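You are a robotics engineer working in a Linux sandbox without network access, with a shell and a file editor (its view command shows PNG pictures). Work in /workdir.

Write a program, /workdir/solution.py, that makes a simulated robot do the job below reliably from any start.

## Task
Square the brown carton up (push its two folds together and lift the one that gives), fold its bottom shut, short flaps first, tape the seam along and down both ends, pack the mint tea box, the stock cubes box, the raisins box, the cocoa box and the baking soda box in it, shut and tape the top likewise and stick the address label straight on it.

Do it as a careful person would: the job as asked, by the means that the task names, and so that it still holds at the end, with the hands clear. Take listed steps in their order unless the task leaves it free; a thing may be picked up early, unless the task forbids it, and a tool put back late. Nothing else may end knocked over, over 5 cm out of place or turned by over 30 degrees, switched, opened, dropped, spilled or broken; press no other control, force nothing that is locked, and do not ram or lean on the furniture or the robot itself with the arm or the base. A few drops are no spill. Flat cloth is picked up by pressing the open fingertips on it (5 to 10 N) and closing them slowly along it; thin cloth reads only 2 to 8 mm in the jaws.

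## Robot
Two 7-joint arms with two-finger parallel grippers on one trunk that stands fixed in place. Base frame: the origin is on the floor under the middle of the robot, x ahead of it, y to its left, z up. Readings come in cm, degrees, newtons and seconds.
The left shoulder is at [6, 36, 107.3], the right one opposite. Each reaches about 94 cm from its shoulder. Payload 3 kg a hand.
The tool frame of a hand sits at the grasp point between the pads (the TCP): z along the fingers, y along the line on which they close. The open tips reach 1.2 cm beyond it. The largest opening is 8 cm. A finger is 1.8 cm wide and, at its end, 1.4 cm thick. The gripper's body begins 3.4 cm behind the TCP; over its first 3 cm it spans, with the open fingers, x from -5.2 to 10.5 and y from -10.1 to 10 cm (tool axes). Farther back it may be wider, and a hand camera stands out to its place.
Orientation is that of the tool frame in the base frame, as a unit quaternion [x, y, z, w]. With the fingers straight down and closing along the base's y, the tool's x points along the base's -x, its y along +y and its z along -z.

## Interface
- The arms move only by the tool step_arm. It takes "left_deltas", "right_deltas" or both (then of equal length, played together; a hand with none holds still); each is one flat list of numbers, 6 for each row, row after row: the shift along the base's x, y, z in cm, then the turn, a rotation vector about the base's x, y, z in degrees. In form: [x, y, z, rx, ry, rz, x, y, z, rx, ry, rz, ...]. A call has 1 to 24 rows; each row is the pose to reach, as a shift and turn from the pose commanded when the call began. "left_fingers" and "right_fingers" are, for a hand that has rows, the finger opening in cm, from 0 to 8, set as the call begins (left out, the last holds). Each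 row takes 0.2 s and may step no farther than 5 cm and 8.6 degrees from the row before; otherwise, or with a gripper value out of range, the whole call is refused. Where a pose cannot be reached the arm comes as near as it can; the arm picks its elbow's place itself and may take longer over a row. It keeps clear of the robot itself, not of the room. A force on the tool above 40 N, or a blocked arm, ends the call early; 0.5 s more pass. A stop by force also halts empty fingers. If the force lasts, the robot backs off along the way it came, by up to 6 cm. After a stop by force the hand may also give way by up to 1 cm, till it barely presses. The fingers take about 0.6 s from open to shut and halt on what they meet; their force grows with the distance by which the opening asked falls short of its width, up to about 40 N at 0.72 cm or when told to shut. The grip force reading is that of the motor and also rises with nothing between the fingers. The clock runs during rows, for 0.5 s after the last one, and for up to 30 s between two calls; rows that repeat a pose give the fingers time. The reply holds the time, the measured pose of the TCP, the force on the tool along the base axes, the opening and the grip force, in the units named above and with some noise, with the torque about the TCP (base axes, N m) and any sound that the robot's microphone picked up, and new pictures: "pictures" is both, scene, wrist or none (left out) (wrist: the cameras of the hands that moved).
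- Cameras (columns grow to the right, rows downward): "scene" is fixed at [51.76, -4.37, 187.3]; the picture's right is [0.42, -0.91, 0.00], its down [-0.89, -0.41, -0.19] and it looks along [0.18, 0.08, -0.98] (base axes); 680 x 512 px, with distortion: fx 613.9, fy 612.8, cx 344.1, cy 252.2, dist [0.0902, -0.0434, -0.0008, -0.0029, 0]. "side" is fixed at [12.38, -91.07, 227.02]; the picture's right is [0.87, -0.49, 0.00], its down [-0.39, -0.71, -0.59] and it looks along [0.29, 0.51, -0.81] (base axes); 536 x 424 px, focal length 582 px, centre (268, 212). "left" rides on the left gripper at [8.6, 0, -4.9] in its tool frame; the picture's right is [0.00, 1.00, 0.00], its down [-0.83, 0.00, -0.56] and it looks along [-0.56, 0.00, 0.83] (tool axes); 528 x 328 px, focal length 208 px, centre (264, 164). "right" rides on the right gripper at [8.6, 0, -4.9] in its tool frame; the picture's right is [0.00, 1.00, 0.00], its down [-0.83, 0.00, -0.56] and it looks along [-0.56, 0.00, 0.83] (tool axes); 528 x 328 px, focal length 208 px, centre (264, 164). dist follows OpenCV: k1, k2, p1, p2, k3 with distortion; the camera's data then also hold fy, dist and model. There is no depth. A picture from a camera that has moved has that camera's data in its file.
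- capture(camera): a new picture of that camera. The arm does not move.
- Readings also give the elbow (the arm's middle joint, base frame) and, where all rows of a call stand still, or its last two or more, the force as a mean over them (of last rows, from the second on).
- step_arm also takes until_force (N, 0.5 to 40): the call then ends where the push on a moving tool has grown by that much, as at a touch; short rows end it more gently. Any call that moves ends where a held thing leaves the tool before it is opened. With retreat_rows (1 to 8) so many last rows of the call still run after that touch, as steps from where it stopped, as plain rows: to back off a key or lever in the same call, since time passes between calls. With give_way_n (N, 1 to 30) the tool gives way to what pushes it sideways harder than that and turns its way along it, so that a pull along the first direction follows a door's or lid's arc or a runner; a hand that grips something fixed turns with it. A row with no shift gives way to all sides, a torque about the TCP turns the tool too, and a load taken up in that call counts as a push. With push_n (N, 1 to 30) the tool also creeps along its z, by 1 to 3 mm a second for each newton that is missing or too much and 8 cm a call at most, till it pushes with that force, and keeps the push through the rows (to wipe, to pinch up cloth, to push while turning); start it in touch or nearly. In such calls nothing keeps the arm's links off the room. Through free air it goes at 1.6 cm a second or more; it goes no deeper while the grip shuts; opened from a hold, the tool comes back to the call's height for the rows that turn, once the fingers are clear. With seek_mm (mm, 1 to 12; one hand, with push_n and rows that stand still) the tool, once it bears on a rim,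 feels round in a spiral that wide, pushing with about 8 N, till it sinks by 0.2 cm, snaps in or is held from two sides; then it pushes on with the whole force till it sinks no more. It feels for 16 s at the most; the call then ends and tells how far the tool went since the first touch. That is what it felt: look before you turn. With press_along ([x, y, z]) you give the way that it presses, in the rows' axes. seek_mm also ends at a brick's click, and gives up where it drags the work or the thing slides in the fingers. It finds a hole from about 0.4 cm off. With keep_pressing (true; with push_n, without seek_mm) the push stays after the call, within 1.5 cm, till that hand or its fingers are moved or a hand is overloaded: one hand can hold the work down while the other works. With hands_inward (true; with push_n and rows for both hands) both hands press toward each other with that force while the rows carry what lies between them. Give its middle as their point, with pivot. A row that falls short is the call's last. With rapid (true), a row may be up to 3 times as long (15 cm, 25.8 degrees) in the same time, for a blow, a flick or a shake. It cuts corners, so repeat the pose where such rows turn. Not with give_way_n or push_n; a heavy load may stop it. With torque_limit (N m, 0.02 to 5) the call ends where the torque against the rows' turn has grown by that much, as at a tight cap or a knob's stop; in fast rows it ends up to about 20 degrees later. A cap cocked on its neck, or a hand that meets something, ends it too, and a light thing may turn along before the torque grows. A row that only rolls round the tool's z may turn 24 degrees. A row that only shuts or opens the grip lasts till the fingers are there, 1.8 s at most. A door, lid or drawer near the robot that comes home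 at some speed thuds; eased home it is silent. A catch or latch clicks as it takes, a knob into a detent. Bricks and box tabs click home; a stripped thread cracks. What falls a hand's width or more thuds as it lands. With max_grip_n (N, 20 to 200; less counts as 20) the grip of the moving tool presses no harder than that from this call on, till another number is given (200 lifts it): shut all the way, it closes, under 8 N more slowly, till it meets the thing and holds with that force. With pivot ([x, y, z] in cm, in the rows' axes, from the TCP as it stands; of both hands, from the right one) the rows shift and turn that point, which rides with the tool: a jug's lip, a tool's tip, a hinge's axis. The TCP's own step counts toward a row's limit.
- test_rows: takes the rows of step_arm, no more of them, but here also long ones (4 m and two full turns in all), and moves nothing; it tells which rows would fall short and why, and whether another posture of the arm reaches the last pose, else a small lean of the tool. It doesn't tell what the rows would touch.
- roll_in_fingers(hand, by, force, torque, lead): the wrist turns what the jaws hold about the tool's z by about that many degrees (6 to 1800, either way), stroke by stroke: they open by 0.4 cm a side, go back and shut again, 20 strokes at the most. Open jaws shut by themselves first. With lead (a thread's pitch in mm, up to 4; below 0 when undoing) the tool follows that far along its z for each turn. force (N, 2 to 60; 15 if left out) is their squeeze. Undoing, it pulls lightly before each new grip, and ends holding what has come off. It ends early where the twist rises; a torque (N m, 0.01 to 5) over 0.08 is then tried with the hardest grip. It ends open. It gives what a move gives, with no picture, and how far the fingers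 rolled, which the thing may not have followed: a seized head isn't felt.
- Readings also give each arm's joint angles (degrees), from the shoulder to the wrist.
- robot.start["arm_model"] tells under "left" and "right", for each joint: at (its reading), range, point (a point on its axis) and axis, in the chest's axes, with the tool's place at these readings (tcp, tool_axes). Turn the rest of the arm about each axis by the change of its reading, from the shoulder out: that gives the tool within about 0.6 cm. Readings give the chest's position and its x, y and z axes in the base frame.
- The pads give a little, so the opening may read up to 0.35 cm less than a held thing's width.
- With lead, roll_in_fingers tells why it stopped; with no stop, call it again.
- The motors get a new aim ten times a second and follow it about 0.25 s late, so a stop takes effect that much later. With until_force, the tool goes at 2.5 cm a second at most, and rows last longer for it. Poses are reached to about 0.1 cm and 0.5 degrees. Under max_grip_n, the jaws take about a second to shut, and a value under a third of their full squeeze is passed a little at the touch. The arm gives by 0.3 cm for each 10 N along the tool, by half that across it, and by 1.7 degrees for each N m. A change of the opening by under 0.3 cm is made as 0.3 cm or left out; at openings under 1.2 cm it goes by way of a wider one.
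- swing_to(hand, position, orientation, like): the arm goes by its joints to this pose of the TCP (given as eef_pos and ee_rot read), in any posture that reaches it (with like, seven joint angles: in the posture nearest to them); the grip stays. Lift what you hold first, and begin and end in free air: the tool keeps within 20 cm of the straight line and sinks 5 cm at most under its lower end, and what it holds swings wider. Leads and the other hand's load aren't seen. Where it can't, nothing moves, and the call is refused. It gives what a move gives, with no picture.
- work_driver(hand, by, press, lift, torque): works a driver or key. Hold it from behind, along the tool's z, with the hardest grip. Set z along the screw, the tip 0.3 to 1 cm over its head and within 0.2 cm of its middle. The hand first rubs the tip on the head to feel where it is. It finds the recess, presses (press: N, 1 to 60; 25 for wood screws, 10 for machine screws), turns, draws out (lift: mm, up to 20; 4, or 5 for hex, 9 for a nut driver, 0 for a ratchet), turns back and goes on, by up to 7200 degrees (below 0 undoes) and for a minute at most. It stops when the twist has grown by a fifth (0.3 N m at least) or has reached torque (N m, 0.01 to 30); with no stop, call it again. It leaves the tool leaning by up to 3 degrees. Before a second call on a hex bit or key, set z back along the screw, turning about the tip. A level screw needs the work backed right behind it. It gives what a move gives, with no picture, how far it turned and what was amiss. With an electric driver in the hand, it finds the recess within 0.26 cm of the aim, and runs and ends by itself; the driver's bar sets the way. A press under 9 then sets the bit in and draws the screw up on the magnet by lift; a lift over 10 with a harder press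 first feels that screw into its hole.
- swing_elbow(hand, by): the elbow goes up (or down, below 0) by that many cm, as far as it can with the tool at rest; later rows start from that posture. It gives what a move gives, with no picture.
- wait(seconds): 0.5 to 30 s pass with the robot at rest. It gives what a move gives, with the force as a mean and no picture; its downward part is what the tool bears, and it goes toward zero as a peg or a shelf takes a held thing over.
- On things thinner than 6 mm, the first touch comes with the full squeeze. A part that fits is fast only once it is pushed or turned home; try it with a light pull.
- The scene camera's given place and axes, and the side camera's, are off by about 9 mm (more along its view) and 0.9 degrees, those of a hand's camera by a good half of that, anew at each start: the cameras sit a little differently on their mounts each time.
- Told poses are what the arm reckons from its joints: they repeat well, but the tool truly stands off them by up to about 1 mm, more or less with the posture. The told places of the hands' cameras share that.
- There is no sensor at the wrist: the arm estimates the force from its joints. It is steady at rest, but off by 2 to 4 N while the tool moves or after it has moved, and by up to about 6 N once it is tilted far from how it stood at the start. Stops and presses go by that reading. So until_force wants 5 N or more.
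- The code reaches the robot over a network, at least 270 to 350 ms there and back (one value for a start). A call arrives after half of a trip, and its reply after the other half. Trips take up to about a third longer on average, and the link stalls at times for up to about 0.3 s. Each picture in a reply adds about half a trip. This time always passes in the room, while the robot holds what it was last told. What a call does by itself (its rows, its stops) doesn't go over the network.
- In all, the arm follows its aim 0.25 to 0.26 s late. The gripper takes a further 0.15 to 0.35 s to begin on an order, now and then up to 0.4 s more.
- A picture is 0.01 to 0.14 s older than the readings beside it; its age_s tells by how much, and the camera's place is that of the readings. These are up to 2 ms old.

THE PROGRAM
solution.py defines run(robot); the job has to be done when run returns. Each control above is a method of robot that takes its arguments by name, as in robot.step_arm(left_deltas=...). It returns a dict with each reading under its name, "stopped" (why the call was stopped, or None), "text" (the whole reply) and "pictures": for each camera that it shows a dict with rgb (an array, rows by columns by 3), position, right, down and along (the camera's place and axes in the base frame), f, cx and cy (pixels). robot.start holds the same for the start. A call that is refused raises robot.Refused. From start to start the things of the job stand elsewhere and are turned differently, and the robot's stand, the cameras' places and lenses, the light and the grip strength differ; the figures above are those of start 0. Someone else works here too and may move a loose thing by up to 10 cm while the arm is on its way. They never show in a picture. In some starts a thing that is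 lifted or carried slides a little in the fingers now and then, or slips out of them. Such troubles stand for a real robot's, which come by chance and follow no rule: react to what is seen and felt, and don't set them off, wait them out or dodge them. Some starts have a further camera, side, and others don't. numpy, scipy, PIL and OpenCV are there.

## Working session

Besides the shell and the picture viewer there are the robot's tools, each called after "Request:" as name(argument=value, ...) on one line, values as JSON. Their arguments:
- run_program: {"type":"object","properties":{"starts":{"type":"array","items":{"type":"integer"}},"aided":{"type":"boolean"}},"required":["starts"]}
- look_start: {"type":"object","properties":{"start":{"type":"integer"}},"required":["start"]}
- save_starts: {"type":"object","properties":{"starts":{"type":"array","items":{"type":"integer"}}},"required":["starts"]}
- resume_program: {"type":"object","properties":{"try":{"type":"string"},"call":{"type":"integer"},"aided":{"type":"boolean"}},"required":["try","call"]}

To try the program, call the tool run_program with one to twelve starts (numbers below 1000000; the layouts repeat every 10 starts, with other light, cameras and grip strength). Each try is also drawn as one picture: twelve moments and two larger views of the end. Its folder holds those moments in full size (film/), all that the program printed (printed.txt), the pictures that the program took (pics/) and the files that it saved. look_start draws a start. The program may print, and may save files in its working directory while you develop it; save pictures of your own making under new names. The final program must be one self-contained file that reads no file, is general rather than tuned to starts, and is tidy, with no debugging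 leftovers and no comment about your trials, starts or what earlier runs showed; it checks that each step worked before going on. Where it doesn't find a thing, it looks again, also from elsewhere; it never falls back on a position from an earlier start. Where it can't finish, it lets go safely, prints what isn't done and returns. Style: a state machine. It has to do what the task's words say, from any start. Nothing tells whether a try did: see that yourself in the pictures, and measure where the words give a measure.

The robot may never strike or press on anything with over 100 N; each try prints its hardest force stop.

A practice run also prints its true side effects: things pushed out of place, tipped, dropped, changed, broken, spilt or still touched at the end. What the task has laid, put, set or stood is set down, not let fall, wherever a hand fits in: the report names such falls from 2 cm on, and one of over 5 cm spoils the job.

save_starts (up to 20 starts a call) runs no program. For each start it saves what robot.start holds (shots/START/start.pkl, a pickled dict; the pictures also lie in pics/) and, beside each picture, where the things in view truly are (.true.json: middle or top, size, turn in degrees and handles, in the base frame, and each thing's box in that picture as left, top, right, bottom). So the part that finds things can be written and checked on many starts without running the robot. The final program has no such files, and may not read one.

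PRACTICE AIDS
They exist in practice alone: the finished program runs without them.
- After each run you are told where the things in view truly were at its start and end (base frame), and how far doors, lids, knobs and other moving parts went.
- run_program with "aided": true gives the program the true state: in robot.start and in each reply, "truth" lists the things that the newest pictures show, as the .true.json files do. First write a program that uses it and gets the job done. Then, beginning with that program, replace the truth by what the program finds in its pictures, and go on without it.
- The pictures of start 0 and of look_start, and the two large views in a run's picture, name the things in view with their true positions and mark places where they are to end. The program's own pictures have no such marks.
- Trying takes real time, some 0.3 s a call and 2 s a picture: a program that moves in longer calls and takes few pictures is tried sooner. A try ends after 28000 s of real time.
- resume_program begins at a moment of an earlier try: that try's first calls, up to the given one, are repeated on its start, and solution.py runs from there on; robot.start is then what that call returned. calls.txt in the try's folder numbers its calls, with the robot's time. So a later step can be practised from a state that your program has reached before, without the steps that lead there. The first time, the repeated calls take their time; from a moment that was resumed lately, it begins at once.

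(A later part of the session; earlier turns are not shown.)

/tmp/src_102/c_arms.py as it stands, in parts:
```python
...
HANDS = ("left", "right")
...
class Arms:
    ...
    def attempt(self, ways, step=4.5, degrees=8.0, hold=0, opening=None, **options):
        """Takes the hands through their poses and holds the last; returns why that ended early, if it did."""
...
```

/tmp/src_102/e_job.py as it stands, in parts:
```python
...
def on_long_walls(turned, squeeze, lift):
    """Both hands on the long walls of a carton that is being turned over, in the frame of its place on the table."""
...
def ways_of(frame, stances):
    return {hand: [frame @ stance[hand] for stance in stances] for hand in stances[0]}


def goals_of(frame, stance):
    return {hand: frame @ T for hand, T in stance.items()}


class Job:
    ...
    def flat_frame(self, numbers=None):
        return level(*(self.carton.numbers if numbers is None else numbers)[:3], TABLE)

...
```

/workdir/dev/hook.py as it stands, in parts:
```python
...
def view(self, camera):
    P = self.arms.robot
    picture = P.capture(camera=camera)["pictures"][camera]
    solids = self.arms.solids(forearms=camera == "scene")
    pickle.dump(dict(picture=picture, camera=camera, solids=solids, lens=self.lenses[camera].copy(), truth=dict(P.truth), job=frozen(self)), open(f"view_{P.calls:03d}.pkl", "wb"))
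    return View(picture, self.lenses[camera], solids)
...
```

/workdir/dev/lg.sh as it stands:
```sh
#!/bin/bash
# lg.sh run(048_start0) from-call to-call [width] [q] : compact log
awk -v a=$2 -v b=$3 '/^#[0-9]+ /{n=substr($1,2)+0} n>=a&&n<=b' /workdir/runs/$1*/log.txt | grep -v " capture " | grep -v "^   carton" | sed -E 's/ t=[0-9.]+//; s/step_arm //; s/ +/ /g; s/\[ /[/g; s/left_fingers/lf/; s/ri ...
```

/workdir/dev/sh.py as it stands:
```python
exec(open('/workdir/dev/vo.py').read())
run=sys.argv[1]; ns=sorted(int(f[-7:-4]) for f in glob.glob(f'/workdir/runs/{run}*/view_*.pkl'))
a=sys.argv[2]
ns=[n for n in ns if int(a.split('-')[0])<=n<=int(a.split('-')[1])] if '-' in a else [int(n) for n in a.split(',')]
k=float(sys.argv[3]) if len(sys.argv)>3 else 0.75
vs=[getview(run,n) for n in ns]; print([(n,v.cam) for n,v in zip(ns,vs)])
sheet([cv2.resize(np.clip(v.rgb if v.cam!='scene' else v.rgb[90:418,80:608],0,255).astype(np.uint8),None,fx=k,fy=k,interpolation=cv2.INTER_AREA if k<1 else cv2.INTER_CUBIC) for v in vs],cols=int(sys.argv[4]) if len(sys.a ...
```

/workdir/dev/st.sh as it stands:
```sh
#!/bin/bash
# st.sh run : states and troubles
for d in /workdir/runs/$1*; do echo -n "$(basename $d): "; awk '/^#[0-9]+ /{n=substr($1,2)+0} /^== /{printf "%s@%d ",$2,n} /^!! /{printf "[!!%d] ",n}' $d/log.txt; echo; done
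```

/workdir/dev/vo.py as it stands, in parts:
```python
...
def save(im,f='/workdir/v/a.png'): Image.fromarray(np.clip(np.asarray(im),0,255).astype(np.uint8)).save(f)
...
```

```bash
cd /workdir; for s in 64 65; do dev/st.sh 102_start$s | cut -c1-420; done; for s in 64 65; do n=$(dev/st.sh 102_start$s | grep -o 'turn_over@[0-9]*' | head -1 | cut -d@ -f2); dev/lg.sh 102_start$s $n $((n+22)) 330 q | cut -c1-330; done
```

```text
102_start64: survey@0 make_room@14 make_room@26 slide_flat@26 square_up@26 stand_up@43 fold_short_flaps@59 fold_long_flaps@69 take_gun@80 start_tape@97 tape_seam@112 end_tape@122 return_gun@133 check_tape@144 turn_over@154 [!!165] recover@165 turn_over@170 spread_flaps@189 [!!197] recover@197 spread_flaps@202 [!!210] recover@210 spread_flaps@215 [!!223] recover@223 spread_flaps@228 [!!236] recover@236 spread_flaps@24
102_start65: survey@0 make_room@14 make_room@24 slide_flat@24 make_room@34 slide_flat@34 square_up@34 stand_up@51 fold_short_flaps@70 fold_long_flaps@80 take_gun@91 start_tape@107 tape_seam@122 end_tape@132 return_gun@143 check_tape@154 turn_over@164 [!!176] recover@176 turn_over@181 spread_flaps@200 [!!208] recover@208 spread_flaps@213 [!!216] recover@216 spread_flaps@221 [!!224] recover@224 spread_flaps@229 [!!232]
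== turn_over
#155 |l p=[36.0 34.1 106.0] F=[-0.9 0.4 -0.5] q=[1, -46, 2, 161, 2, 65, 2] |r p=[36.0 -34.1 106.1] F=[1.3 0.1 -0.5] q=[-5, -47, 8, 161, 7, 66, -2] 
#156 lf=8.0 rf=8.0 |l p=[64.9 12.6 85.0] F=[-3.2 -0.6 -1.3] q=[17, 36, -8, 106, 73, 63, -137] |r p=[62.2 -12.3 85.2] F=[-0.1 -2.5 0.8] q=[17, 30, -4, 118, 85, 52, -139] 
 fit carton 1 views [63.5 0.0 -6.2 88.0 90.0 90.0 90.0 90.0] -> [63.5 0.1 -6.1 88.0 90.0 90.0 90.0 90.0] 0.77
#158 |l p=[64.9 12.5 85.1] F=[-2.5 -1.3 -0.6] q=[17, 36, -8, 106, 73, 63, -137] 
#159 swing_elbow hand=left by=25 |l p=[64.9 12.5 85.1] F=[-2.5 -1.4 -0.5] q=[17, 36, -8, 106, 73, 63, -137] left hand OOR: row 1
#160 |r p=[62.1 -12.3 85.2] F=[-0.3 -2.5 0.9] q=[17, 30, -4, 118, 85, 52, -139] 
#161 swing_elbow hand=right by=25 |r p=[62.1 -12.3 85.2] F=[-0.3 -2.6 0.9] q=[17, 30, -4, 118, 85, 52, -139] right hand OOR: row 1
#162 |l p=[64.5 9.7 85.0] F=[-2.4 0.7 -0.5] q=[20, 37, -8, 106, 75, 62, -136] |r p=[62.5 -9.6 85.0] F=[-1.0 -1.3 0.2] q=[18, 31, -3, 116, 86, 50, -138] 
#163 |l p=[64.5 9.3 85.0] F=[0.1 6.3 -1.2] q=[20, 37, -8, 106, 75, 61, -136] |r p=[62.6 -9.2 85.0] F=[-2.2 -9.5 0.1] q=[19, 31, -2, 116, 86, 50, -138] 
#164 |l p=[64.3 9.1 90.5] F=[-1.0 4.4 -0.2] q=[8, 44, -2, 101, 88, 93, -55] |r p=[62.4 -9.0 90.4] F=[-0.6 -6.7 -0.5] q=[5, 37, 3, 114, 99, 84, -62] 
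#165 |l p=[64.5 9.3 82.7] F=[-0.4 -0.3 0.3] q=[19, 41, -8, 104, 80, 66, 39] |r p=[62.6 -9.2 82.7] F=[-0.7 -3.5 0.0] q=[12, 36, 2, 114, 90, 53, 35] stops so far: 1, the hardest at 40 N ; stopped in row 24 (left hand): the force on the tool passed its limit at 40 N (the readings are from after the stop); 
!! a move ended early: stopped in row 24 (left hand): the force on the tool passed its limit at 40 N (the readings are from after the stop); 
== recover
#166 |l p=[36.0 34.0 106.] F=[0.8 0.5 -1.0] q=[12, -47, -8, 161, -6, 66, 10] |r p=[36.1 -34.0 105.9] F=[0.3 -1.1 -1.1] q=[3, -46, 1, 161, 1, 65, 3] stops so far: 1, the hardest at 40 N
#167 |l p=[56.5 15.8 108.0] F=[-0.1 0.1 -1.2] q=[37, -6, -18, 126, 11, 50, -53] |r p=[53.2 -13.9 108.1] F=[-0.1 0.1 -0.4] q=[24, -10, 0, 132, 10, 46, -37] stops so far: 1, the hardest at 40 N
 fit carton 3 views [63.5 0.0 -6.2 88.0 90.0 90.0 90.0 90.0] -> [63.2 0.3 -6.4 92.6 92.1 91.6 87.7 90.1] 0.86
 fit carton 3 views [63.2 0.3 -6.4 92.6 92.1 91.6 87.7 90.1] -> [63.2 0.3 -6.5 92.5 92.0 95.6 87.9 90.1] 0.86
 fit carton 3 views [63.2 0.3 -6.4 92.6 -55.0 91.6 87.7 90.1] -> [63.2 0.2 -6.5 92.6 -51.3 94.7 87.7 85.0] 0.64
 fit carton 3 views [63.2 0.3 -6.4 92.6 -20.0 91.6 87.7 90.1] -> [63.2 0.2 -6.3 92.5 -30.4 93.7 87.7 84.9] 0.64
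 fit carton 3 views [63.2 0.3 -6.4 92.6 15.0 91.6 87.7 90.1] -> [63.2 0.3 -6.5 92.7 6.3 93.7 87.6 85.9] 0.70
 fit carton 3 views [63.2 0.3 -6.4 92.6 50.0 91.6 87.7 90.1] -> [63.2 0.3 -6.5 92.1 91.1 94.0 88.5 90.2] 0.86
 fit carton 3 views [63.2 0.3 -6.5 92.5 92.0 95.6 87.9 90.1] -> [63.2 0.3 -6.4 92.6 92.2 96.7 87.8 90.2] 0.86
 fit carton 3 views [63.2 0.3 -6.5 92.5 92.0 95.6 -55.0 90.1] -> [63.2 0.3 -6.5 92.5 92.1 97.7 -45.3 90.1] 0.66
 fit carton 3 views [63.2 0.3 -6.5 92.5 92.0 95.6 -20.0 90.1] -> [63.2 0.3 -6.5 92.4 92.1 98.1 -20.7 90.1] 0.63
 fit carton 3 views [63.2 0.3 -6.5 92.5 92.0 95.6 15.0 90.1] -> [63.2 0.2 -6.1 92.1 92.2 96.3 18.8 90.3] 0.68
 fit carton 3 views [63.2 0.3 -6.5 92.5 92.0 95.6 50.0 90.1] -> [63.2 0.3 -6.4 92.7 92.2 96.1 87.2 90.2] 0.86
== turn_over
#171 |l p=[36.0 34.0 106.] F=[-1.3 -0.1 -0.3] q=[13, -47, -8, 161, -7, 66, 10] |r p=[35.9 -34.0 106.0] F=[0.0 -1.4 -0.2] q=[3, -46, 1, 161, 1, 66, 4] stops so far: 1, the hardest at 40 N
#172 lf=8.0 rf=8.0 |l p=[64.4 12.5 85.2] F=[-1.6 -1.4 -3.2] q=[34, 39, -28, 107, 82, 72, -138] |r p=[61.7 -12.1 85.1] F=[-1.0 0.0 0.4] q=[32, 31, -20, 119, 90, 58, -140] stops so far: 1, the hardest at 40 N
 fit carton 1 views [63.2 0.3 -6.4 92.6 92.2 96.7 87.8 90.2] -> [63.2 0.3 -6.4 92.6 92.2 96.7 87.8 90.2] 0.90
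#174 |l p=[64.4 12.6 85.2] F=[-1.6 -1.3 -3.1] q=[34, 39, -28, 107, 82, 72, -138] stops so far: 1, the hardest at 40 N
#175 swing_elbow hand=left by=25 |l p=[64.4 12.6 85.2] F=[-1.4 -1.5 -0.4] q=[30, 38, -22, 107, 79, 70, -138] left hand OOR: row 1 ; stops so far: 1, the hardest at 40 N
#176 |r p=[61.7 -12.1 85.2] F=[-0.6 -0.4 0.6] q=[32, 31, -20, 119, 90, 58, -140] stops so far: 1, the hardest at 40 N
== turn_over
#165 |l p=[36.0 34.0 106.] F=[2.1 -1.2 -1.4] q=[4, -46, 0, 161, 0, 65, 4] |r p=[36.0 -34.0 106.] F=[1.1 0.5 -0.3] q=[-21, -50, 23, 160, 18, 68, -12] 
#166 swing_to hand=right |r p=[36.0 -34.0 106.] F=[0.1 0.4 1.9] q=[2, -46, 2, 161, 2, 66, 2] 
#167 lf=8.0 rf=8.0 |l p=[66.6 10.9 85.1] F=[-0.8 -2.0 -4.9] q=[19, 40, -10, 100, 71, 66, -135] |r p=[62.5 -13.6 85.1] F=[-0.3 -1.6 0.5] q=[29, 30, -18, 119, 91, 56, -140] 
 fit carton 1 views [64.5 -1.4 -9.7 87.2 90.0 90.0 90.0 90.0] -> [64.6 -1.4 -9.6 87.2 90.0 90.0 90.0 90.0] 0.92
#169 |l p=[66.6 10.9 85.1] F=[-0.2 -1.8 -4.8] q=[19, 40, -10, 100, 71, 66, -135] 
#170 swing_elbow hand=left by=25 |l p=[66.6 10.9 85.1] F=[-0.1 -1.8 -4.8] q=[19, 40, -10, 100, 71, 66, -135] left hand OOR: row 1
#171 |r p=[62.4 -13.6 85.1] F=[-0.2 -1.4 0.6] q=[29, 30, -18, 119, 91, 56, -139] 
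#172 swing_elbow hand=right by=25 |r p=[62.4 -13.6 85.1] F=[-0.1 -1.6 0.6] q=[29, 30, -18, 119, 91, 56, -139] right hand OOR: row 1
#173 |l p=[66.1 8.2 85.0] F=[1.9 -0.4 -3.9] q=[20, 40, -8, 100, 72, 64, -134] |r p=[62.9 -11.0 85.1] F=[-0.2 -2.8 -0.5] q=[30, 31, -16, 117, 92, 54, -138] 
#174 |l p=[66.1 7.8 85.1] F=[2.9 2.9 -4.8] q=[21, 40, -8, 100, 72, 64, -134] |r p=[63.0 -10.5 85.0] F=[-1.7 -6.2 0.5] q=[30, 32, -16, 117, 93, 54, -138] 
#175 |l p=[65.9 7.6 90.4] F=[0.8 1.0 -5.2] q=[9, 48, -3, 93, 87, 95, -52] |r p=[62.8 -10.3 90.3] F=[-1.4 -10.7 -0.8] q=[14, 36, -8, 116, 105, 87, -62] 
#176 |l p=[66.2 7.7 83.2] F=[0.2 -3.7 -5.0] q=[19, 44, -8, 98, 79, 69, 40] |r p=[63.0 -10.6 83.3] F=[0.8 -3.5 0.2] q=[20, 34, -7, 116, 97, 56, 33] stops so far: 1, the hardest at 40 N ; stopped in row 24 (right hand): the force on the tool passed its limit at 40 N (the readings are from after the stop); 
!! a move ended early: stopped in row 24 (right hand): the force on the tool passed its limit at 40 N (the readings are from after the stop); 
== recover
#177 |l p=[36.0 34.1 105.9] F=[2.7 0.1 -2.9] q=[13, -47, -9, 161, -7, 66, 10] |r p=[35.9 -34.0 106.0] F=[0.3 -0.1 -0.8] q=[9, -47, -5, 161, -4, 65, 8] stops so far: 1, the hardest at 40 N
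#178 |l p=[58.5 14.9 107.9] F=[2.3 0.7 -2.3] q=[38, -2, -18, 122, 13, 52, -58] |r p=[53.5 -14.6 108.1] F=[0.2 -1.4 -0.2] q=[30, -11, -7, 133, 6, 46, -31] stops so far: 1, the hardest at 40 N
 fit carton 3 views [64.5 -1.4 -9.7 87.2 90.0 90.0 90.0 90.0] -> [65.1 -1.5 -9.8 91.8 91.0 86.7 88.0 90.0] 0.88
 fit carton 3 views [65.1 -1.5 -9.8 91.8 91.0 86.7 88.0 90.0] -> [65.1 -1.5 -9.8 91.9 91.0 86.7 88.0 90.0] 0.88
 fit carton 3 views [65.1 -1.5 -9.8 91.8 -55.0 86.7 88.0 90.0] -> [65.1 -1.6 -9.9 92.2 -58.0 86.2 87.6 90.0] 0.68
 fit carton 3 views [65.1 -1.5 -9.8 91.8 -20.0 86.7 88.0 90.0] -> [65.1 -1.6 -9.7 91.9 -34.8 83.7 87.8 90.0] 0.68
 fit carton 3 views [65.1 -1.5 -9.8 91.8 15.0 86.7 88.0 90.0] -> [65.1 -1.4 -9.9 91.9 6.8 86.8 88.0 90.0] 0.73
 fit carton 3 views [65.1 -1.5 -9.8 91.8 50.0 86.7 88.0 90.0] -> [65.1 -1.5 -9.8 91.8 90.5 86.6 88.0 90.0] 0.88
 fit carton 3 views [65.1 -1.5 -9.8 91.9 91.0 86.7 88.0 90.0] -> [65.1 -1.5 -9.8 91.9 91.1 86.7 88.0 90.0] 0.88
 fit carton 3 views [65.1 -1.5 -9.8 91.9 91.0 86.7 -55.0 90.0] -> [65.1 -1.4 -9.8 91.7 90.8 86.4 -58.5 90.0] 0.64
 fit carton 3 views [65.1 -1.5 -9.8 91.9 91.0 86.7 -20.0 90.0] -> [65.1 -1.4 -9.8 91.8 90.9 86.4 -37.6 90.0] 0.63
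 fit carton 3 views [65.1 -1.5 -9.8 91.9 91.0 86.7 15.0 90.0] -> [65.1 -1.6 -9.9 92.0 91.5 87.4 38.1 90.0] 0.73
 fit carton 3 views [65.1 -1.5 -9.8 91.9 91.0 86.7 50.0 90.0] -> [65.1 -1.5 -9.9 92.0 91.5 86.9 64.4 90.0] 0.81
== turn_over
#182 |l p=[36.0 34.1 105.9] F=[3.9 0.2 -1.3] q=[14, -47, -10, 161, -8, 66, 11] |r p=[36.0 -33.9 106.1] F=[1.2 -0.6 0.8] q=[10, -46, -6, 160, -4, 66, 8] stops so far: 1, the hardest at 40 N
#183 lf=8.0 rf=8.0 |l p=[67.2 10.8 85.0] F=[0.2 -2.1 -3.1] q=[31, 44, -24, 98, 79, 74, -136] |r p=[63.0 -13.7 85.2] F=[-0.9 -3.0 -0.6] q=[41, 34, -31, 118, 96, 62, -139] stops so far: 1, the hardest at 40 N
 fit carton 1 views [65.1 -1.5 -9.8 91.9 91.1 86.7 88.0 90.0] -> [65.1 -1.5 -9.8 91.9 91.1 86.7 88.0 90.0] 0.91
#185 |l p=[67.2 10.8 85.1] F=[0.6 -2.4 -2.9] q=[31, 44, -24, 98, 79, 74, -136] stops so far: 1, the hardest at 40 N
#186 swing_elbow hand=left by=25 |l p=[67.2 10.8 85.0] F=[0.8 -2.5 -3.7] q=[23, 42, -15, 98, 74, 70, -135] left hand OOR: row 1 ; stops so far: 1, the hardest at 40 N
```

```bash
cd /workdir; for r in 102_start6{0,1,2,3,4,5,6,7,8,9}; do n=$(dev/st.sh $r | grep -o 'turn_over@[0-9]*' | head -1 | cut -d@ -f2); echo $r; dev/lg.sh $r $n $((n+16)) 330 m | grep -A5 "swing_elbow hand=right" | tail -4 | sed -E 's/p=\[[0-9. -]* ([0-9.]+)\]/z=\1/g' | cut -c1-150; done; ls runs/102_start64/film runs/102_start65/film | tr '\n' ' '; grep "^#165 \|^#164 " runs/102_start64/log.txt | cut -c1-30;  grep "^#176 " runs/102_start65/log.txt | cut -c1-30
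```

```text
102_start60
#148 |l z=85.0 F=[0.1 6.7 2.3] M=[-0.06, -0.05, -0.16] |r z=85.0 F=[-1.3 -6.4 -2.6] M=[0.15, 0.03, 0.16] 
#149 |l z=90.4 F=[-1.6 7.8 4.4] M=[0.18, 0.11, 0.23] |r z=90.3 F=[-1.4 -7.6 -2.9] M=[0.19, -0.06, -0.07] 
#150 |l z=82.6 F=[0.6 5.9 4.1] M=[0.25, -0.06, -0.13] |r z=82.6 F=[-1.4 -7.8 -1.5] M=[-0.01, 0.02, 0.13] 
#151 |l z=82.6 F=[0.9 7.0 3.3] M=[0.06, -0.06, -0.18] |r z=82.6 F=[-1.3 -7.8 -1.6] M=[-0.02, 0.15, 0.22] 
102_start61
#168 |l z=85.0 F=[1.3 4.8 -0.3] M=[0.1, -0.12, 0.09] |r z=85.0 F=[-2.5 -7.2 -0.5] M=[0.14, -0.15, -0.2] 
#169 |l z=90.3 F=[3.9 5.4 -0.9] M=[0.02, -0.27, -0.08] |r z=90.4 F=[-4.3 -8.5 -0.7] M=[0.21, 0.22, -0.61] 
#170 |l z=82.6 F=[1.5 4.5 1.0] M=[0.36, -0.26, -0.06] |r z=82.6 F=[-3.1 -7.0 -0.1] M=[0.17, -0.06, -0.22] 
#171 |l z=82.6 F=[2.7 4.7 0.5] M=[0.26, -0.16, -0.19] |r z=82.6 F=[-4.1 -6.8 -0.3] M=[0.13, -0.13, -0.3] 
102_start62
#178 |l z=85.0 F=[3.6 4.8 -3.8] M=[-0.5, 0.1, -0.55] |r z=85.0 F=[-2.1 -7.1 -0.3] M=[-0.07, 0.01, 0.28] 
#179 |l z=90.4 F=[1.5 4.4 -2.3] M=[-0.51, -0.15, -0.07] |r z=90.4 F=[-1.8 -9.3 -1.2] M=[0.42, -0.17, -0.04] 
#180 |l z=82.7 F=[2.9 4.1 0.9] M=[0.02, -0.22, -0.23] |r z=82.6 F=[-0.8 -6.6 -0.4] M=[-0.12, -0.04, 0.16] 
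#181 |l z=82.7 F=[3.1 4.5 1.9] M=[0.17, -0.22, -0.12] |r z=82.6 F=[-1.0 -7.0 -0.5] M=[-0.12, -0.02, 0.17] 
102_start63
#183 |l z=85.0 F=[3.3 6.2 3.5] M=[0.4, 0.16, -0.05] |r z=85.0 F=[-0.5 -5.8 1.0] M=[-0.04, -0.05, -0.03] 
#184 |l z=90.3 F=[4.3 5.5 7.2] M=[0.7, -0.15, -0.07] |r z=90.3 F=[-1.9 -6.7 0.6] M=[0.02, 0.08, -0.23] 
#185 |l z=82.7 F=[3.8 5.8 5.1] M=[0.48, 0.04, -0.14] |r z=82.6 F=[0.0 -6.1 -0.8] M=[-0.01, 0.22, 0.07] 
#186 |l z=82.7 F=[3.7 5.8 5.3] M=[0.48, 0.06, -0.17] |r z=82.5 F=[0.4 -6.2 -1.0] M=[0.02, 0.09, 0.07] 
102_start64
#163 |l z=85.0 F=[0.1 6.3 -1.2] M=[-0.05, -0.07, 0.21] |r z=85.0 F=[-2.2 -9.5 0.1] M=[0.28, -0.16, -0.1] 
#164 |l z=90.5 F=[-1.0 4.4 -0.2] M=[0.2, -0.22, 0.0] |r z=90.4 F=[-0.6 -6.7 -0.5] M=[0.4, -0.05, -0.2] 
#165 |l z=82.7 F=[-0.4 -0.3 0.3] M=[0.15, -0.11, 0.04] |r z=82.7 F=[-0.7 -3.5 0.0] M=[0.26, -0.17, -0.23] stops so far: 1, the hardest at 40 N ; stopp
!! a move ended early: stopped in row 24 (left hand): the force on the tool passed its limit at 40 N (the readings are from after the stop); 
102_start65
#174 |l z=85.1 F=[2.9 2.9 -4.8] M=[-0.11, 0.15, 0.15] |r z=85.0 F=[-1.7 -6.2 0.5] M=[0.25, 0.12, -0.17] 
#175 |l z=90.4 F=[0.8 1.0 -5.2] M=[-0.21, 0.06, 0.27] |r z=90.3 F=[-1.4 -10.7 -0.8] M=[0.51, 0.19, -0.12] 
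#176 |l z=83.2 F=[0.2 -3.7 -5.0] M=[-0.06, 0.0, 0.19] |r z=83.3 F=[0.8 -3.5 0.2] M=[0.3, 0.21, 0.18] stops so far: 1, the hardest at 40 N ; stopped in
!! a move ended early: stopped in row 24 (right hand): the force on the tool passed its limit at 40 N (the readings are from after the stop); 
102_start66
#181 |l z=85.0 F=[-1.7 3.8 -3.3] M=[-0.19, -0.01, -0.39] |r z=85.1 F=[-2.0 -6.0 0.] M=[-0.17, -0.06, 0.18] 
#182 |l z=90.3 F=[-4.0 3.6 -5.4] M=[-0.6, 0.19, -0.08] |r z=90.3 F=[-1.3 -6.2 -2.8] M=[0.39, -0.03, -0.19] 
#183 |l z=82.6 F=[-0.8 2.3 -2.4] M=[-0.16, -0.13, -0.27] |r z=82.6 F=[-1.5 -5.3 0.4] M=[0.02, -0.12, -0.15] 
#184 |l z=82.6 F=[-0.4 2.5 -2.4] M=[-0.14, -0.16, -0.21] |r z=82.6 F=[-1.2 -5.2 0.4] M=[0.02, -0.04, -0.2] 
102_start67
#163 |l z=85.0 F=[1.7 6.3 -3.2] M=[-0.18, 0.42, 0.03] |r z=85.0 F=[-2.0 -5.6 1.2] M=[0.06, -0.07, -0.08] 
#164 |l z=90.4 F=[2.2 8.1 -6.3] M=[-0.48, 0.14, 0.26] |r z=90.4 F=[-2.8 -5.6 1.2] M=[0.12, 0.07, -0.27] 
#165 |l z=82.7 F=[0.4 6.2 -3.9] M=[-0.17, 0.13, 0.1] |r z=82.7 F=[-0.4 -6.5 0.9] M=[0.03, 0.19, -0.07] 
#166 |l z=82.7 F=[1.0 6.0 -4.7] M=[-0.26, 0.24, 0.09] |r z=82.6 F=[0.2 -6.0 0.8] M=[0.07, 0.27, -0.18] 
102_start68
#183 |l z=85.0 F=[2.0 7.4 -1.0] M=[0.18, 0.15, -0.12] |r z=85.0 F=[0.4 -6.0 1.0] M=[-0.07, -0.04, -0.17] 
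#184 |l z=90.4 F=[-1.0 7.9 -1.3] M=[0.34, 0.12, 0.14] |r z=90.4 F=[-0.4 -6.4 1.9] M=[-0.32, -0.23, -0.4] 
#185 |l z=82.6 F=[0.4 8.3 0.7] M=[0.45, 0.04, 0.22] |r z=82.7 F=[-0.1 -7.2 1.8] M=[-0.13, -0.16, -0.34] 
#186 |l z=82.6 F=[0.4 7.8 0.5] M=[0.47, 0.1, 0.19] |r z=82.6 F=[0.1 -6.3 1.7] M=[-0.2, -0.16, -0.31] 
102_start69
#169 |l z=85.0 F=[3.9 5.3 1.4] M=[0.19, 0.03, -0.24] |r z=85.0 F=[-2.2 -6.5 1.0] M=[-0.15, 0.03, 0.16] 
#170 |l z=90.4 F=[2.4 2.6 -0.2] M=[-0.04, 0.15, -0.2] |r z=90.3 F=[-1.1 -6.1 -0.7] M=[-0.4, -0.18, 0.03] 
#171 |l z=82.6 F=[2.0 3.9 2.3] M=[0.31, -0.08, -0.22] |r z=82.6 F=[0.1 -4.8 0.4] M=[-0.33, -0.03, 0.1] 
#172 |l z=82.6 F=[1.8 4.4 2.1] M=[0.31, -0.12, -0.19] |r z=82.6 F=[-0.3 -6.0 -0.4] M=[-0.22, 0.09, 0.07] 
runs/102_start64/film: 00_0s.png 01_55s.png 02_111s.png 03_160s.png 04_228s.png 05_340s.png 06_449s.png 07_475s.png 08_508s.png 09_533s.png 10_556s.png 11_585s.png  runs/102_start65/film: 00_0s.png 01_48s.png 02_74s.png 03_128s.png 04_201s.png 05_257s.png 06_376s.png 07_450s.png 08_476s.png 09_506s.png 10_531s.png 11_556s.png #164 step_arm  t=386.5 |l n=24
#165 step_arm  t=392.5 |l n=24
#176 step_arm  t=396.0 |l n=24
```

```bash
cd /workdir; python3 dev/sh.py 102_start64 166-171 0.7 3; cp v/a.png v/b.png; python3 dev/sh.py 102_start65 177-182 0.7 3; python3 -c "
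from PIL import Image
a,b=Image.open('/workdir/v/b.png'),Image.open('/workdir/v/a.png'); m=Image.new('RGB',(a.width,a.height+b.height)); m.paste(a,(0,0)); m.paste(b,(0,a.height)); m.save('/workdir/v/a.png')"; grep "^#165 " runs/102_start64/log.txt | cut -c330-700; grep "^#176 " runs/102_start65/log.txt | cut -c330-700
```

```text
[(168, 'left'), (169, 'right'), (170, 'scene')]
[(179, 'left'), (180, 'right'), (181, 'scene')]
passed its limit at 40 N (the readings are from after the stop); the commanded pose is now the measured one
passed its limit at 40 N (the readings are from after the stop); the commanded pose is now the measured one
```

View /workdir/v/a.png

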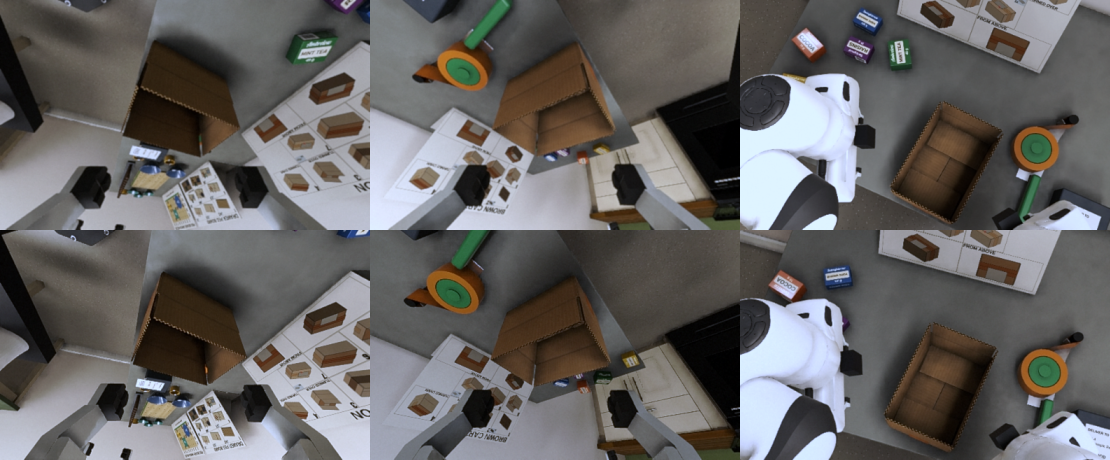

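```bash
cd /workdir; sed -n 80,120p dev/hook.py; cat > dev/p17.py <<'E'
frame=job.flat_frame()
job.arms.aim=goals_of(frame,on_long_walls(0,0.4,0))
lifts = [(0, 2), (20, 5), *[(turned, 7.5) for turned in range(45, 136, 15)], (150, 7), (165, 5), (180, 2)]
rows=job.arms.rows(ways_of(frame, [on_long_walls(turned, 0.4, lift) for turned, lift in lifts]), 2, 5)
print(len(rows))
job.view('left'); job.view('right')
for a,b in ((0,24),(24,36),(36,41),(41,44),(44,46),(46,48),(48,60)):
    if rows[a:b]:
        print(a,b,job.arms.attempt({h:[r[h] for r in rows[a:b]] for h in HANDS},step=2.1,degrees=5.1))
        job.view('left'); job.view('right')
raise Halt
E
dev/build.py resume=102_start64:154 patch=@dev/p17.py quiet
```

```text
        job.arms.robot, job.arms.reply = PROXY, robot.start
        if "clock" not in robot.start: job.arms.reply = robot.wait(seconds=0.5); PROXY.calls += 1
        job.held = {h: Held(next(t for t in job.things() if t.name == v[1]), *v[2]) for h, v in job.__dict__.get("held", {}).items()}
        for h, v in job.held.items():
            if abs(v.grasp[2, 3]) > 40: v.grasp = np.linalg.inv(v.thing.pose()) @ v.grasp
        name = START or {"tape": "start_tape"}.get(name, name)
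        PROXY.start = dict(job.arms.reply, arm_model=MODEL); fresh = Job(PROXY)
        job.arms.kinematics = fresh.arms.kinematics
        for a, b in [(job, fresh), (job.arms, fresh.arms), (job.gun, fresh.gun), (job.label, fresh.label), (job.carton, fresh.carton)] + [(box, Box(box.name, box.numbers)) for box in job.boxes + job.packed]:
            for k, v in b.__dict__.items(): a.__dict__.setdefault(k, v)
    else:
        PROXY = Proxy(robot); job, name, FIRST = Job(PROXY), "survey", 0
    try:
        exec(PATCH, globals() | dict(job=job))
        job.run(getattr(job, name))
    except Halt: print("halted")
    except Exception: print(' < '.join(f'{f.name}:{f.line[:60]}' for f in traceback.extract_tb(sys.exc_info()[2])[::-1][:5]), repr(sys.exc_info()[1]))
/workdir/runs/102_start64/state_154_turn_over.pkl
```

Request:
resume_program(try="runs/102_start64", call=163, aided=true)

```text
start 64: the program ran to its end; ended at 402 s after 20 calls; force stops 0; side effects: lp carton is still touched; lp carton back is still touched; picture: runs/103_start64/film.png
truly, at the start (base frame, cm): brown carton middle [65.6, 15.8, 74.2], turned -94.0 degrees; mint tea box middle [86.2, 22.9, 76.0], turned 31.0 degrees; brown carton inside top [61.2, 16.1, 81.8], turned -94.0 degrees; stock cubes box middle [67.4, 44.1, 75.3], turned -78.0 degrees; raisins box middle [84.2, 9.3, 75.6], turned 16.0 degrees; cocoa box middle [78.7, 45.8, 76.0], turned -113.0 degrees; baking soda box middle [91.5, 34.9, 75.5], turned -95.0 degrees; address label middle [61.5, -33.0, 81.5], turned -90.0 degrees; brown carton back bottom flap middle [55.6, 1.5, 75.1], turned to 0.0 degrees (shut 90.0, open 0.0); brown carton back wall middle [64.5, 0.8, 75.1], turned to 178.0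 degrees (shut 90.0, open 0.0); brown carton left bottom flap middle [57.4, 19.9, 74.8], turned to 0.0 degrees (shut 90.0, open 0.0); brown carton front bottom flap middle [56.8, 16.5, 74.2], turned to 0.0 degrees (shut 90.0, open 0.0); brown carton back top flap middle [73.4, 0.2, 75.1], turned to 0.0 degrees (shut 90.0, open 0.0); brown carton left wall middle [65.9, 19.3, 74.8], turned to 2.0 degrees (shut 90.0, open 0.0); green tape gun middle [72.9, -19.5, 76.9], turned 0.0 degrees; label feeder middle [64.1, -33.0, 77.7], turned -90.0 degrees
truly, at the end (base frame, cm): brown carton middle [63.8, 7.7, 80.2], turned -6.0 degrees; mint tea box middle [86.2, 22.9, 76.0], turned 31.0 degrees; brown carton inside top [62.6, 0.1, 75.8], turned -6.0 degrees; stock cubes box middle [67.4, 44.1, 75.3], turned -78.0 degrees; raisins box middle [83.1, 33.5, 75.6], turned 90.0 degrees; cocoa box middle [78.7, 45.8, 76.0], turned -113.0 degrees; baking soda box middle [91.5, 34.9, 75.5], turned -95.0 degrees; address label middle [61.5, -33.0, 81.5], turned -90.0 degrees; brown carton back wall middle [62.8, -7.6, 80.3], turned to 92.6 degrees (shut 90.0, open 0.0); brown carton front top flap middle [64.6, 7.7, 89.1], turned to 0.5 degrees (shut 90.0, open 0.0); brown carton back top flap middle [63.7, -7.6, 89.1], turned to 0.8 degrees (shut 90.0, open 0.0); brown carton back bottom flap middle [62.7, -3.8, 75.2], turned to 90.3 degrees (shut 90.0, open 0.0); brown carton front bottom flap middle [62.9, 4.0, 75.2], turned to 90.2 degrees (shut 90.0, open 0.0); brown carton right bottom flap middle [70.1, -0.8, 75.0], turned to 91.2 degrees (shut 90.0, open 0.0); brown carton left bottom flap middle [55.6, 1.0, 76.4], turned to 90.8 degrees (shut 90.0, open 0.0); brown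 carton right wall middle [74.4, -1.1, 79.2], turned to 87.4 degrees (shut 90.0, open 0.0)
truly, parts that move: brown carton back bottom flap turns from 90 (shut) to 0 (open) degrees: 0 at the start, -2.5 to 90.4 on the way, 90.3 at the end; brown carton back wall turns from 90 (shut) to 0 (open) degrees: 178 at the start, 45 to 178 on the way, 92.6 at the end; brown carton left bottom flap turns from 90 (shut) to 0 (open) degrees: 0 at the start, 0 to 150.7 on the way, 90.8 at the end; brown carton front bottom flap turns from 90 (shut) to 0 (open) degrees: 0 at the start, -1.4 to 90.3 on the way, 90.2 at the end; brown carton back top flap turns from 90 (shut) to 0 (open) degrees: 0 at the start, 0 to 1.9 on the way, 0.8 at the end; brown carton left wall turns from 90 (shut) to 0 (open) degrees: 2 at the start, 2 to 135 on the way, 87.4 at the end; brown carton left top flap turns from 90 (shut) to 0 (open) degrees: 0 at the start, 0 to 0 on the way, -0 at the end; brown carton front top flap turns from 90 (shut) to 0 (open) degrees: 0 at the start, -0.1 to 0.8 on the way, 0.5 at the end
48
0 24 None
24 36 None
36 41 None
41 44 None
44 46 None
46 48 None
halted
```

```bash
cd /workdir; cat src/d_vision.py
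```

```text
# ------------------------------------------------------------------------------------------------------------ vision

LENS_SPREADS = {"scene": [0.6, 0.6, 1.2, 0.8, 0.8, 0.8, 0.003], "left": [0.03, 0.4, 0.8, 0.6, 0.6, 0.6, 0.001]}
LENS_SPREADS["right"] = LENS_SPREADS["left"]
LIKELY, SURE = 0.4, 0.65


def balanced(rgb):
    """The picture with its colour cast taken out."""
    pixels = rgb[::4, ::4].reshape(-1, 3).astype(np.float32)
    pixels = pixels[(pixels.min(axis=1) > 35) & (pixels.max(axis=1) < 235)]
    casts, grey = np.log(pixels / pixels[:, 1:2]), np.zeros(3)
    for window in (0.3, 0.2, 0.15, 0.1):
        near = casts[np.abs(casts - grey).max(axis=1) < window]
        grey = np.median(near, axis=0) if len(near) > 50 else grey
    return rgb / np.exp(grey - grey.mean()).astype(np.float32)


def sample(image, pixels):
    at = np.asarray(pixels, np.float32).reshape(-1, pixels.shape[-2], 2) - 0.5
    values = cv2.remap(image, at[..., 0], at[..., 1], cv2.INTER_LINEAR, borderMode=cv2.BORDER_REPLICATE)
    return values.reshape(*pixels.shape[:-1], *image.shape[2:])


class View:
    """A picture and its camera. lens is that camera's error (shift, turn, zoom), shared by all its views."""

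    def __init__(self, picture, lens, masked):
        self.rgb = balanced(np.asarray(picture["rgb"]))
        self.lens, self.masked = lens, masked
        self.told = pose(picture["position"], axes(picture["along"], np.array(picture["right"])))
        self.focal = np.array([picture["f"], picture.get("fy", picture["f"])], float)
        self.centre = np.array([picture["cx"], picture["cy"]], float)
        self.dist = np.array(picture.get("dist", np.zeros(5)), float)
        self.size = np.array(self.rgb.shape[1::-1])
        red, green, blue = np.moveaxis(self.rgb, 2, 0)
        self.light = self.rgb.mean(axis=2)
        self.chroma = (red - (green + blue) / 2 + 0.866j * (green - blue)) / (self.light + 20)
        self.tints = {}

    def local(self, points, lens=None):
        lens = self.lens if lens is None else lens
        return ((points - self.told[:3, 3]) @ self.told[:3, :3] - lens[:3]) @ cv2.Rodrigues(np.radians(lens[3:6]))[0]

    def project(self, points, lens=None):
        p = self.local(np.asarray(points, float), lens)
        x, y = np.moveaxis(p[..., :2] / np.maximum(p[..., 2:], 0.5), -1, 0)
        k1, k2, p1, p2, k3 = self.dist
        r2 = np.minimum(x * x + y * y, 1.0)
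        radial = 1 + r2 * (k1 + r2 * (k2 + r2 * k3))
        bent = [x * radial + 2 * p1 * x * y + p2 * (r2 + 2 * x * x), y * radial + 2 * p2 * x * y + p1 * (r2 + 2 * y * y)]
        return np.stack(bent, axis=-1) * self.focal * (1 + (self.lens if lens is None else lens)[6]) + self.centre

    def paint(self, solids):
        mask = np.zeros(self.rgb.shape[:2], np.float32)
        for corners in solids:
            if self.local(corners)[:, 2].max() > 4:
                hull = cv2.convexHull(np.clip(self.project(corners) - 0.5, -4000, 4000).astype(np.float32))
                cv2.fillConvexPoly(mask, np.round(hull * 16).astype(np.int32), 1.0, shift=4)
        return mask

    def open_pixels(self):
        """1 where the robot does not stand in the way."""
        mask = 1 - cv2.dilate(self.paint(self.masked), np.ones((13, 13)))
        mask[:3], mask[-3:], mask[:, :3], mask[:, -3:] = 0, 0, 0, 0
        return mask

    def tint(self, name):
        """How much each pixel looks like the named thing, from 0 to about 0.6."""
        if name not in self.tints:
            if name == "white":
                score = np.moveaxis(self.rgb, 2, 0).min(axis=0) / 300
            else:
                turned = self.chroma * np.exp(-1j * np.radians(HUES[name]))
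                score = np.clip((turned.real - 1.5 * np.abs(turned.imag)) * GAINS.get(name, 1), 0, 0.6)
            if name in BOXES or name == "handle":
                score = cv2.morphologyEx(score, cv2.MORPH_CLOSE, cv2.getStructuringElement(cv2.MORPH_ELLIPSE, (23, 23)))
            self.tints[name] = score.astype(np.float32)
        return self.tints[name]

    def outline(self, shape, spacing=5.0):
        """Points on the shape's visible outline: two corners and a share between them, the normal and the part."""
        found, first = [np.zeros((0, 6))], 0
        for index, (corners, _) in enumerate(shape):
            if self.local(corners)[:, 2].min() > 0.5:
                at = self.project(corners)
                hull = cv2.convexHull(at.astype(np.float32), returnPoints=False)[:, 0]
                for a, b in zip(hull, np.roll(hull, -1)):
                    edge = at[b] - at[a]
                    count = min(int(np.hypot(*edge) / spacing + 0.6), 80)
                    if count:
                        row = np.array([first + a, first + b, 0, *unit([edge[1], -edge[0]]), index])
                        found.append(row + np.outer((np.arange(count) + 0.5) / count, np.eye(6)[2]))
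            first += len(corners)
        found = np.vstack(found)
        if not len(found):
            return found
        at = self.project(along_edges(np.vstack(solids_of(shape)), found))
        covered = sample(self.paint(solids_of(shape)), at[:, None] + found[:, None, 3:5] * [[1.5], [3.0]])
        return found[(covered.max(axis=1) < 0.5) & (sample(self.open_pixels(), at) > 0.5)]

    def edges(self, shape, reach):
        """The outline's points, where the picture has its edge within reach pixels of each, and whether it has one."""
        points = self.outline(shape)
        if not len(points):
            return points, np.zeros((0, 2)), np.zeros(0, bool)
        at, normal = self.project(along_edges(np.vstack(solids_of(shape)), points)), points[:, 3:5]
        steps = np.arange(-reach - 2, reach + 2.1, 0.5)
        lines = at[:, None] + steps[:, None] * normal[:, None]
        tints = np.array([tint for _, tint in shape])[points[:, 5].astype(int)]
        profile = np.zeros(lines.shape[:2])
        for name in set(tints):
            rows = tints == name
            beside = normal[rows, None, ::-1] * [1.3, -1.3]
            profile[rows] = sum(sample(self.tint(name), lines[rows] + k * beside) for k in (-1, 0, 1)) / 3
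        sums = np.cumsum(np.pad(profile, ((0, 0), (1, 0))), axis=1)
        inside, outside = (sums[:, 4:-5] - sums[:, :-9]) / 4, (sums[:, 9:] - sums[:, 5:-4]) / 4
        drop = inside - outside
        best = np.argmax(drop * np.exp(-0.5 * (steps[4:-4] / reach) ** 2), axis=1)
        near = np.clip(best[:, None] + np.arange(-3, 4), 0, drop.shape[1] - 1)
        weights = np.take_along_axis(drop, near, axis=1)
        weights = np.maximum(weights - 0.6 * weights.max(axis=1, keepdims=True), 1e-9)
        offset = (steps[4:-4][near] * weights).sum(axis=1) / weights.sum(axis=1)
        rows = np.arange(len(points))
        clear = (drop[rows, best] > 0.1) & (outside[rows, best] < 0.7 * inside[rows, best])
        return points, at + offset[:, None] * normal, clear

    def shows(self, shape):
        """Whether each part of the shape has its tint inside of its outline and any change of colour across it."""
        points = self.outline(shape)
        at, parts = self.project(along_edges(np.vstack(solids_of(shape)), points)), points[:, 5].astype(int)
        for part in set(parts):
            inside, outside = (at[parts == part] + by * points[parts == part, 3:5] for by in (-3, 3))
            change = np.linalg.norm(np.log((sample(self.rgb, inside) + 10) / (sample(self.rgb, outside) + 10)), axis=1)
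            if np.mean((change > 0.18) & (sample(self.tint(shape[part][1]), inside) > 0.12)) < 0.6:
                return False
        return len(points) > 0


def along_edges(corners, points):
    a, b = corners[points[:, 0].astype(int)], corners[points[:, 1].astype(int)]
    return a + points[:, 2:3] * (b - a)


def fit(shape, guess, spread, views, lenses=None, reaches=(14, 14, 9, 9, 6, 4, 3, 3)):
    """Moves shape(numbers) onto its edges in the views, and with it the given lenses.

    Returns the numbers and the share of the visible outline that lies on an edge.
    """
    count, spread = len(guess), np.concatenate([spread] + [LENS_SPREADS[camera] for camera in lenses or {}])
    lenses = list((lenses or {}).values())
    expected = np.concatenate([guess, *lenses]).astype(float)
    state = expected.copy()
    slots = [next((count + 7 * k for k, lens in enumerate(lenses) if lens is view.lens), None) for view in views]

    def misses(numbers, seen):
        corners = np.vstack(solids_of(shape(numbers[:count])))
        return np.concatenate([
            ((view.project(along_edges(corners, points[clear]), slot and numbers[slot:slot + 7]) - edge[clear])
             * points[clear, 3:5]).sum(axis=1) for view, slot, (points, edge, clear) in zip(views, slots, seen)])

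    for reach in reaches:
        seen = [view.edges(shape(state[:count]), reach) for view in views]
        miss = misses(state, seen)
        if len(miss) < 12:
            return np.array(guess, float), 0.0
        slopes = np.column_stack([(misses(state + 1e-3 * step, seen) - miss) / 1e-3 for step in np.diag(spread)])
        step = np.zeros(len(state))
        for scale in np.linspace(reach / 2, reach / 5, 4):
            weights = 0.3 / (1 + ((miss + slopes @ step) / scale) ** 2) ** 2
            step = -np.linalg.solve(slopes.T @ (slopes * weights[:, None]) + np.eye(len(state)),
                                    slopes.T @ (weights * miss) + (state - expected) / spread)
        state += step * spread
        for k, lens in enumerate(lenses):
            lens[:] = state[count + 7 * k:count + 7 * k + 7]
    middle = np.vstack(solids_of(shape(state[:count]))).mean(axis=0)
    allowed = np.repeat([max(1.5, 0.25 * view.focal[0] / np.linalg.norm(view.local(middle))) for view in views],
                        [clear.sum() for _, _, clear in seen])
    return state[:count], np.sum(np.abs(miss + slopes @ step) < allowed) / sum(len(points) for points, _, _ in seen)


def search(view, shape, guess, radius, turns, keep=5):
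    """The likeliest places for shape(x, y, yaw, ...) within radius of the guess, turned from it by one of turns."""
    cell, around = 0.5, np.array(guess[:2])
    corners = np.vstack(solids_of(shape(guess)))
    height = corners[:, 2].mean()
    eye = apply(view.told, view.lens[:3])
    half, shifts = int((np.abs(corners[:, :2] - around).max() * 1.5 + 3) / cell), int(radius / cell)
    ticks = np.arange(-half - shifts, half + shifts + 1) * cell
    grid = np.stack(np.broadcast_arrays(around[0] + ticks, around[1] + ticks[:, None], height), axis=-1)
    pixels = view.project(grid)
    seen = sample(view.open_pixels(), pixels) * (view.local(grid)[..., 2] > 1)
    maps = {tint: ((sample(view.tint(tint), pixels) - 0.15) * seen).astype(np.float32) for _, tint in shape(guess)}
    scores = []
    for by in turns:
        masks = {tint: np.zeros((2 * half + 1,) * 2, np.float32) for tint in maps}
        for part, tint in shape([*around, guess[2] + by, *guess[3:]]):
            cast = eye + (part - eye) * (eye[2] - height) / np.maximum(eye[2] - part[:, 2:], 3)
            cv2.fillConvexPoly(masks[tint], cv2.convexHull(np.round((cast[:, :2] - around) / cell + half).astype(np.int32)), 1)
        whole = np.max(list(masks.values()), axis=0)
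        rings = {tint: cv2.dilate(mask, np.ones((7, 7))) * (1 - whole) for tint, mask in masks.items()}
        scores.append(sum(cv2.matchTemplate(maps[tint], masks[tint] / max(masks[tint].sum(), 1) - rings[tint] / max(rings[tint].sum(), 1),
                                            cv2.TM_CCORR) for tint in maps) / len(maps))
    scores, places = np.array(scores), []
    for _ in range(keep):
        k, row, column = np.unravel_index(np.argmax(scores), scores.shape)
        if scores[k, row, column] > 0.08:
            places.append((np.array([*(around + (np.array([column, row]) - shifts) * cell), guess[2] + turns[k], *guess[3:]]),
                           scores[k, row, column]))
        scores[:, max(row - 8, 0):row + 9, max(column - 8, 0):column + 9] = 0
    return places


def centre_on_fingers(views):
    """Sets a hand camera's sideways error by the middle between its open fingers' black pads."""
    view, pads = views[0], apply(np.linalg.inv(CAMERA), [0.5, 0, 0.3])
    column, row = view.project(apply(view.told, pads))
    light = np.max([cv2.GaussianBlur(other.light, (0, 0), 1) for other in views], axis=0)
    light = cv2.morphologyEx(light, cv2.MORPH_CLOSE, np.ones((11, 11)))
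    darkest, middle = light[int(row) - 25:int(row) + 25].min(axis=0), int(column)
    limit = (darkest.min() + np.median(darkest[middle - 50:middle + 50])) / 2
    inner = [middle + 0.5 + side * (50 + np.argmax(darkest[middle + 50 * side::side] < limit)) for side in (-1, 1)]
    if 5.5 < (inner[1] - inner[0]) * pads[2] / view.focal[0] < 9:
        view.lens[0] += (column - np.mean(inner)) * view.local(apply(view.told, pads))[2] / view.focal[0]


def locate(thing, views, radius, taken):
    """Finds the thing where it was thought to be or else within radius of there, but not in the room that is taken."""
    numbers, support = fit(thing.shape, thing.numbers, thing.spread, views)
    guesses = thing.guesses()
    for view in views:
        if support > SURE and len(guesses) == 1:
            break
        places = [found for guess in guesses for found in search(view, thing.shape, guess, radius, thing.turns)]
        for place, _ in sorted(places, key=lambda found: -found[1])[:12]:
            if clearance([np.array([[*place[:2], TABLE + 0.5]])], taken) > 0.1:
                found = fit(thing.shape, place, thing.spread, views)
                numbers, support = max((numbers, support), found, key=lambda fitted: fitted[1])
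    if support > LIKELY:
        thing.numbers = numbers
    return support > LIKELY


def bare_places(carton, views):
    """How many places along the seam and down the ends are seen without tape, which is redder than the card beside it."""
    places = [((x, 0, TOP), Z) for x in range(-10, 11, 2)]
    places += [((end * END, 0, TOP - depth), end * X) for end in (-1, 1) for depth in (1.5, 3.7)]
    bare = 0
    for point, normal in places:
        across, contrasts = apply(carton.pose(), point + np.outer((-1, 0, 1, -5, -4, 4, 5), Y)), []
        for view in views:
            pixels = view.project(across)
            if unit(view.told[:3, 3] - across[1]) @ carton.pose()[:3, :3] @ normal > 0.3 and sample(view.open_pixels(), pixels).min() > 0.5:
                red, _, blue = np.log(sample(view.rgb, pixels) + 8).T
                contrasts.append(np.median((red - blue)[:3]) - np.median((red - blue)[3:]))
        bare += max(contrasts, default=1) < 0.18
    return bare


def whiteness(label, view):
    """How white the place is where the label lay."""
    return np.median(sample(view.tint("white"), view.project(apply(label.pose(), block(range(0, 5), range(-3, 4), [0])))))


def front_edge(view, things):
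    """The x of the table's front edge: the line across which the colour changes most."""
    xs = np.arange(42, 64, 0.25)
    pixels = view.project(np.stack(np.broadcast_arrays(xs, np.arange(-50, 40.0)[:, None], TABLE), axis=-1))
    bare = view.open_pixels() * (1 - cv2.dilate(view.paint([solid for thing in things for solid in thing.solids()]), np.ones((7, 7))))
    colours, seen = np.log(sample(view.rgb, pixels) + 10), sample(bare, pixels) > 0.5
    changes, usable = colours[:, 4:] - colours[:, :-4], seen[:, 4:] & seen[:, :-4]
    strength = [np.median(np.linalg.norm(cv2.blur(changes[usable[:, k], k], (1, 5)), axis=1)) if usable[:, k].sum() > 10 else 0
                for k in range(len(xs) - 4)]
    return xs[2 + int(np.argmax(strength))]
```

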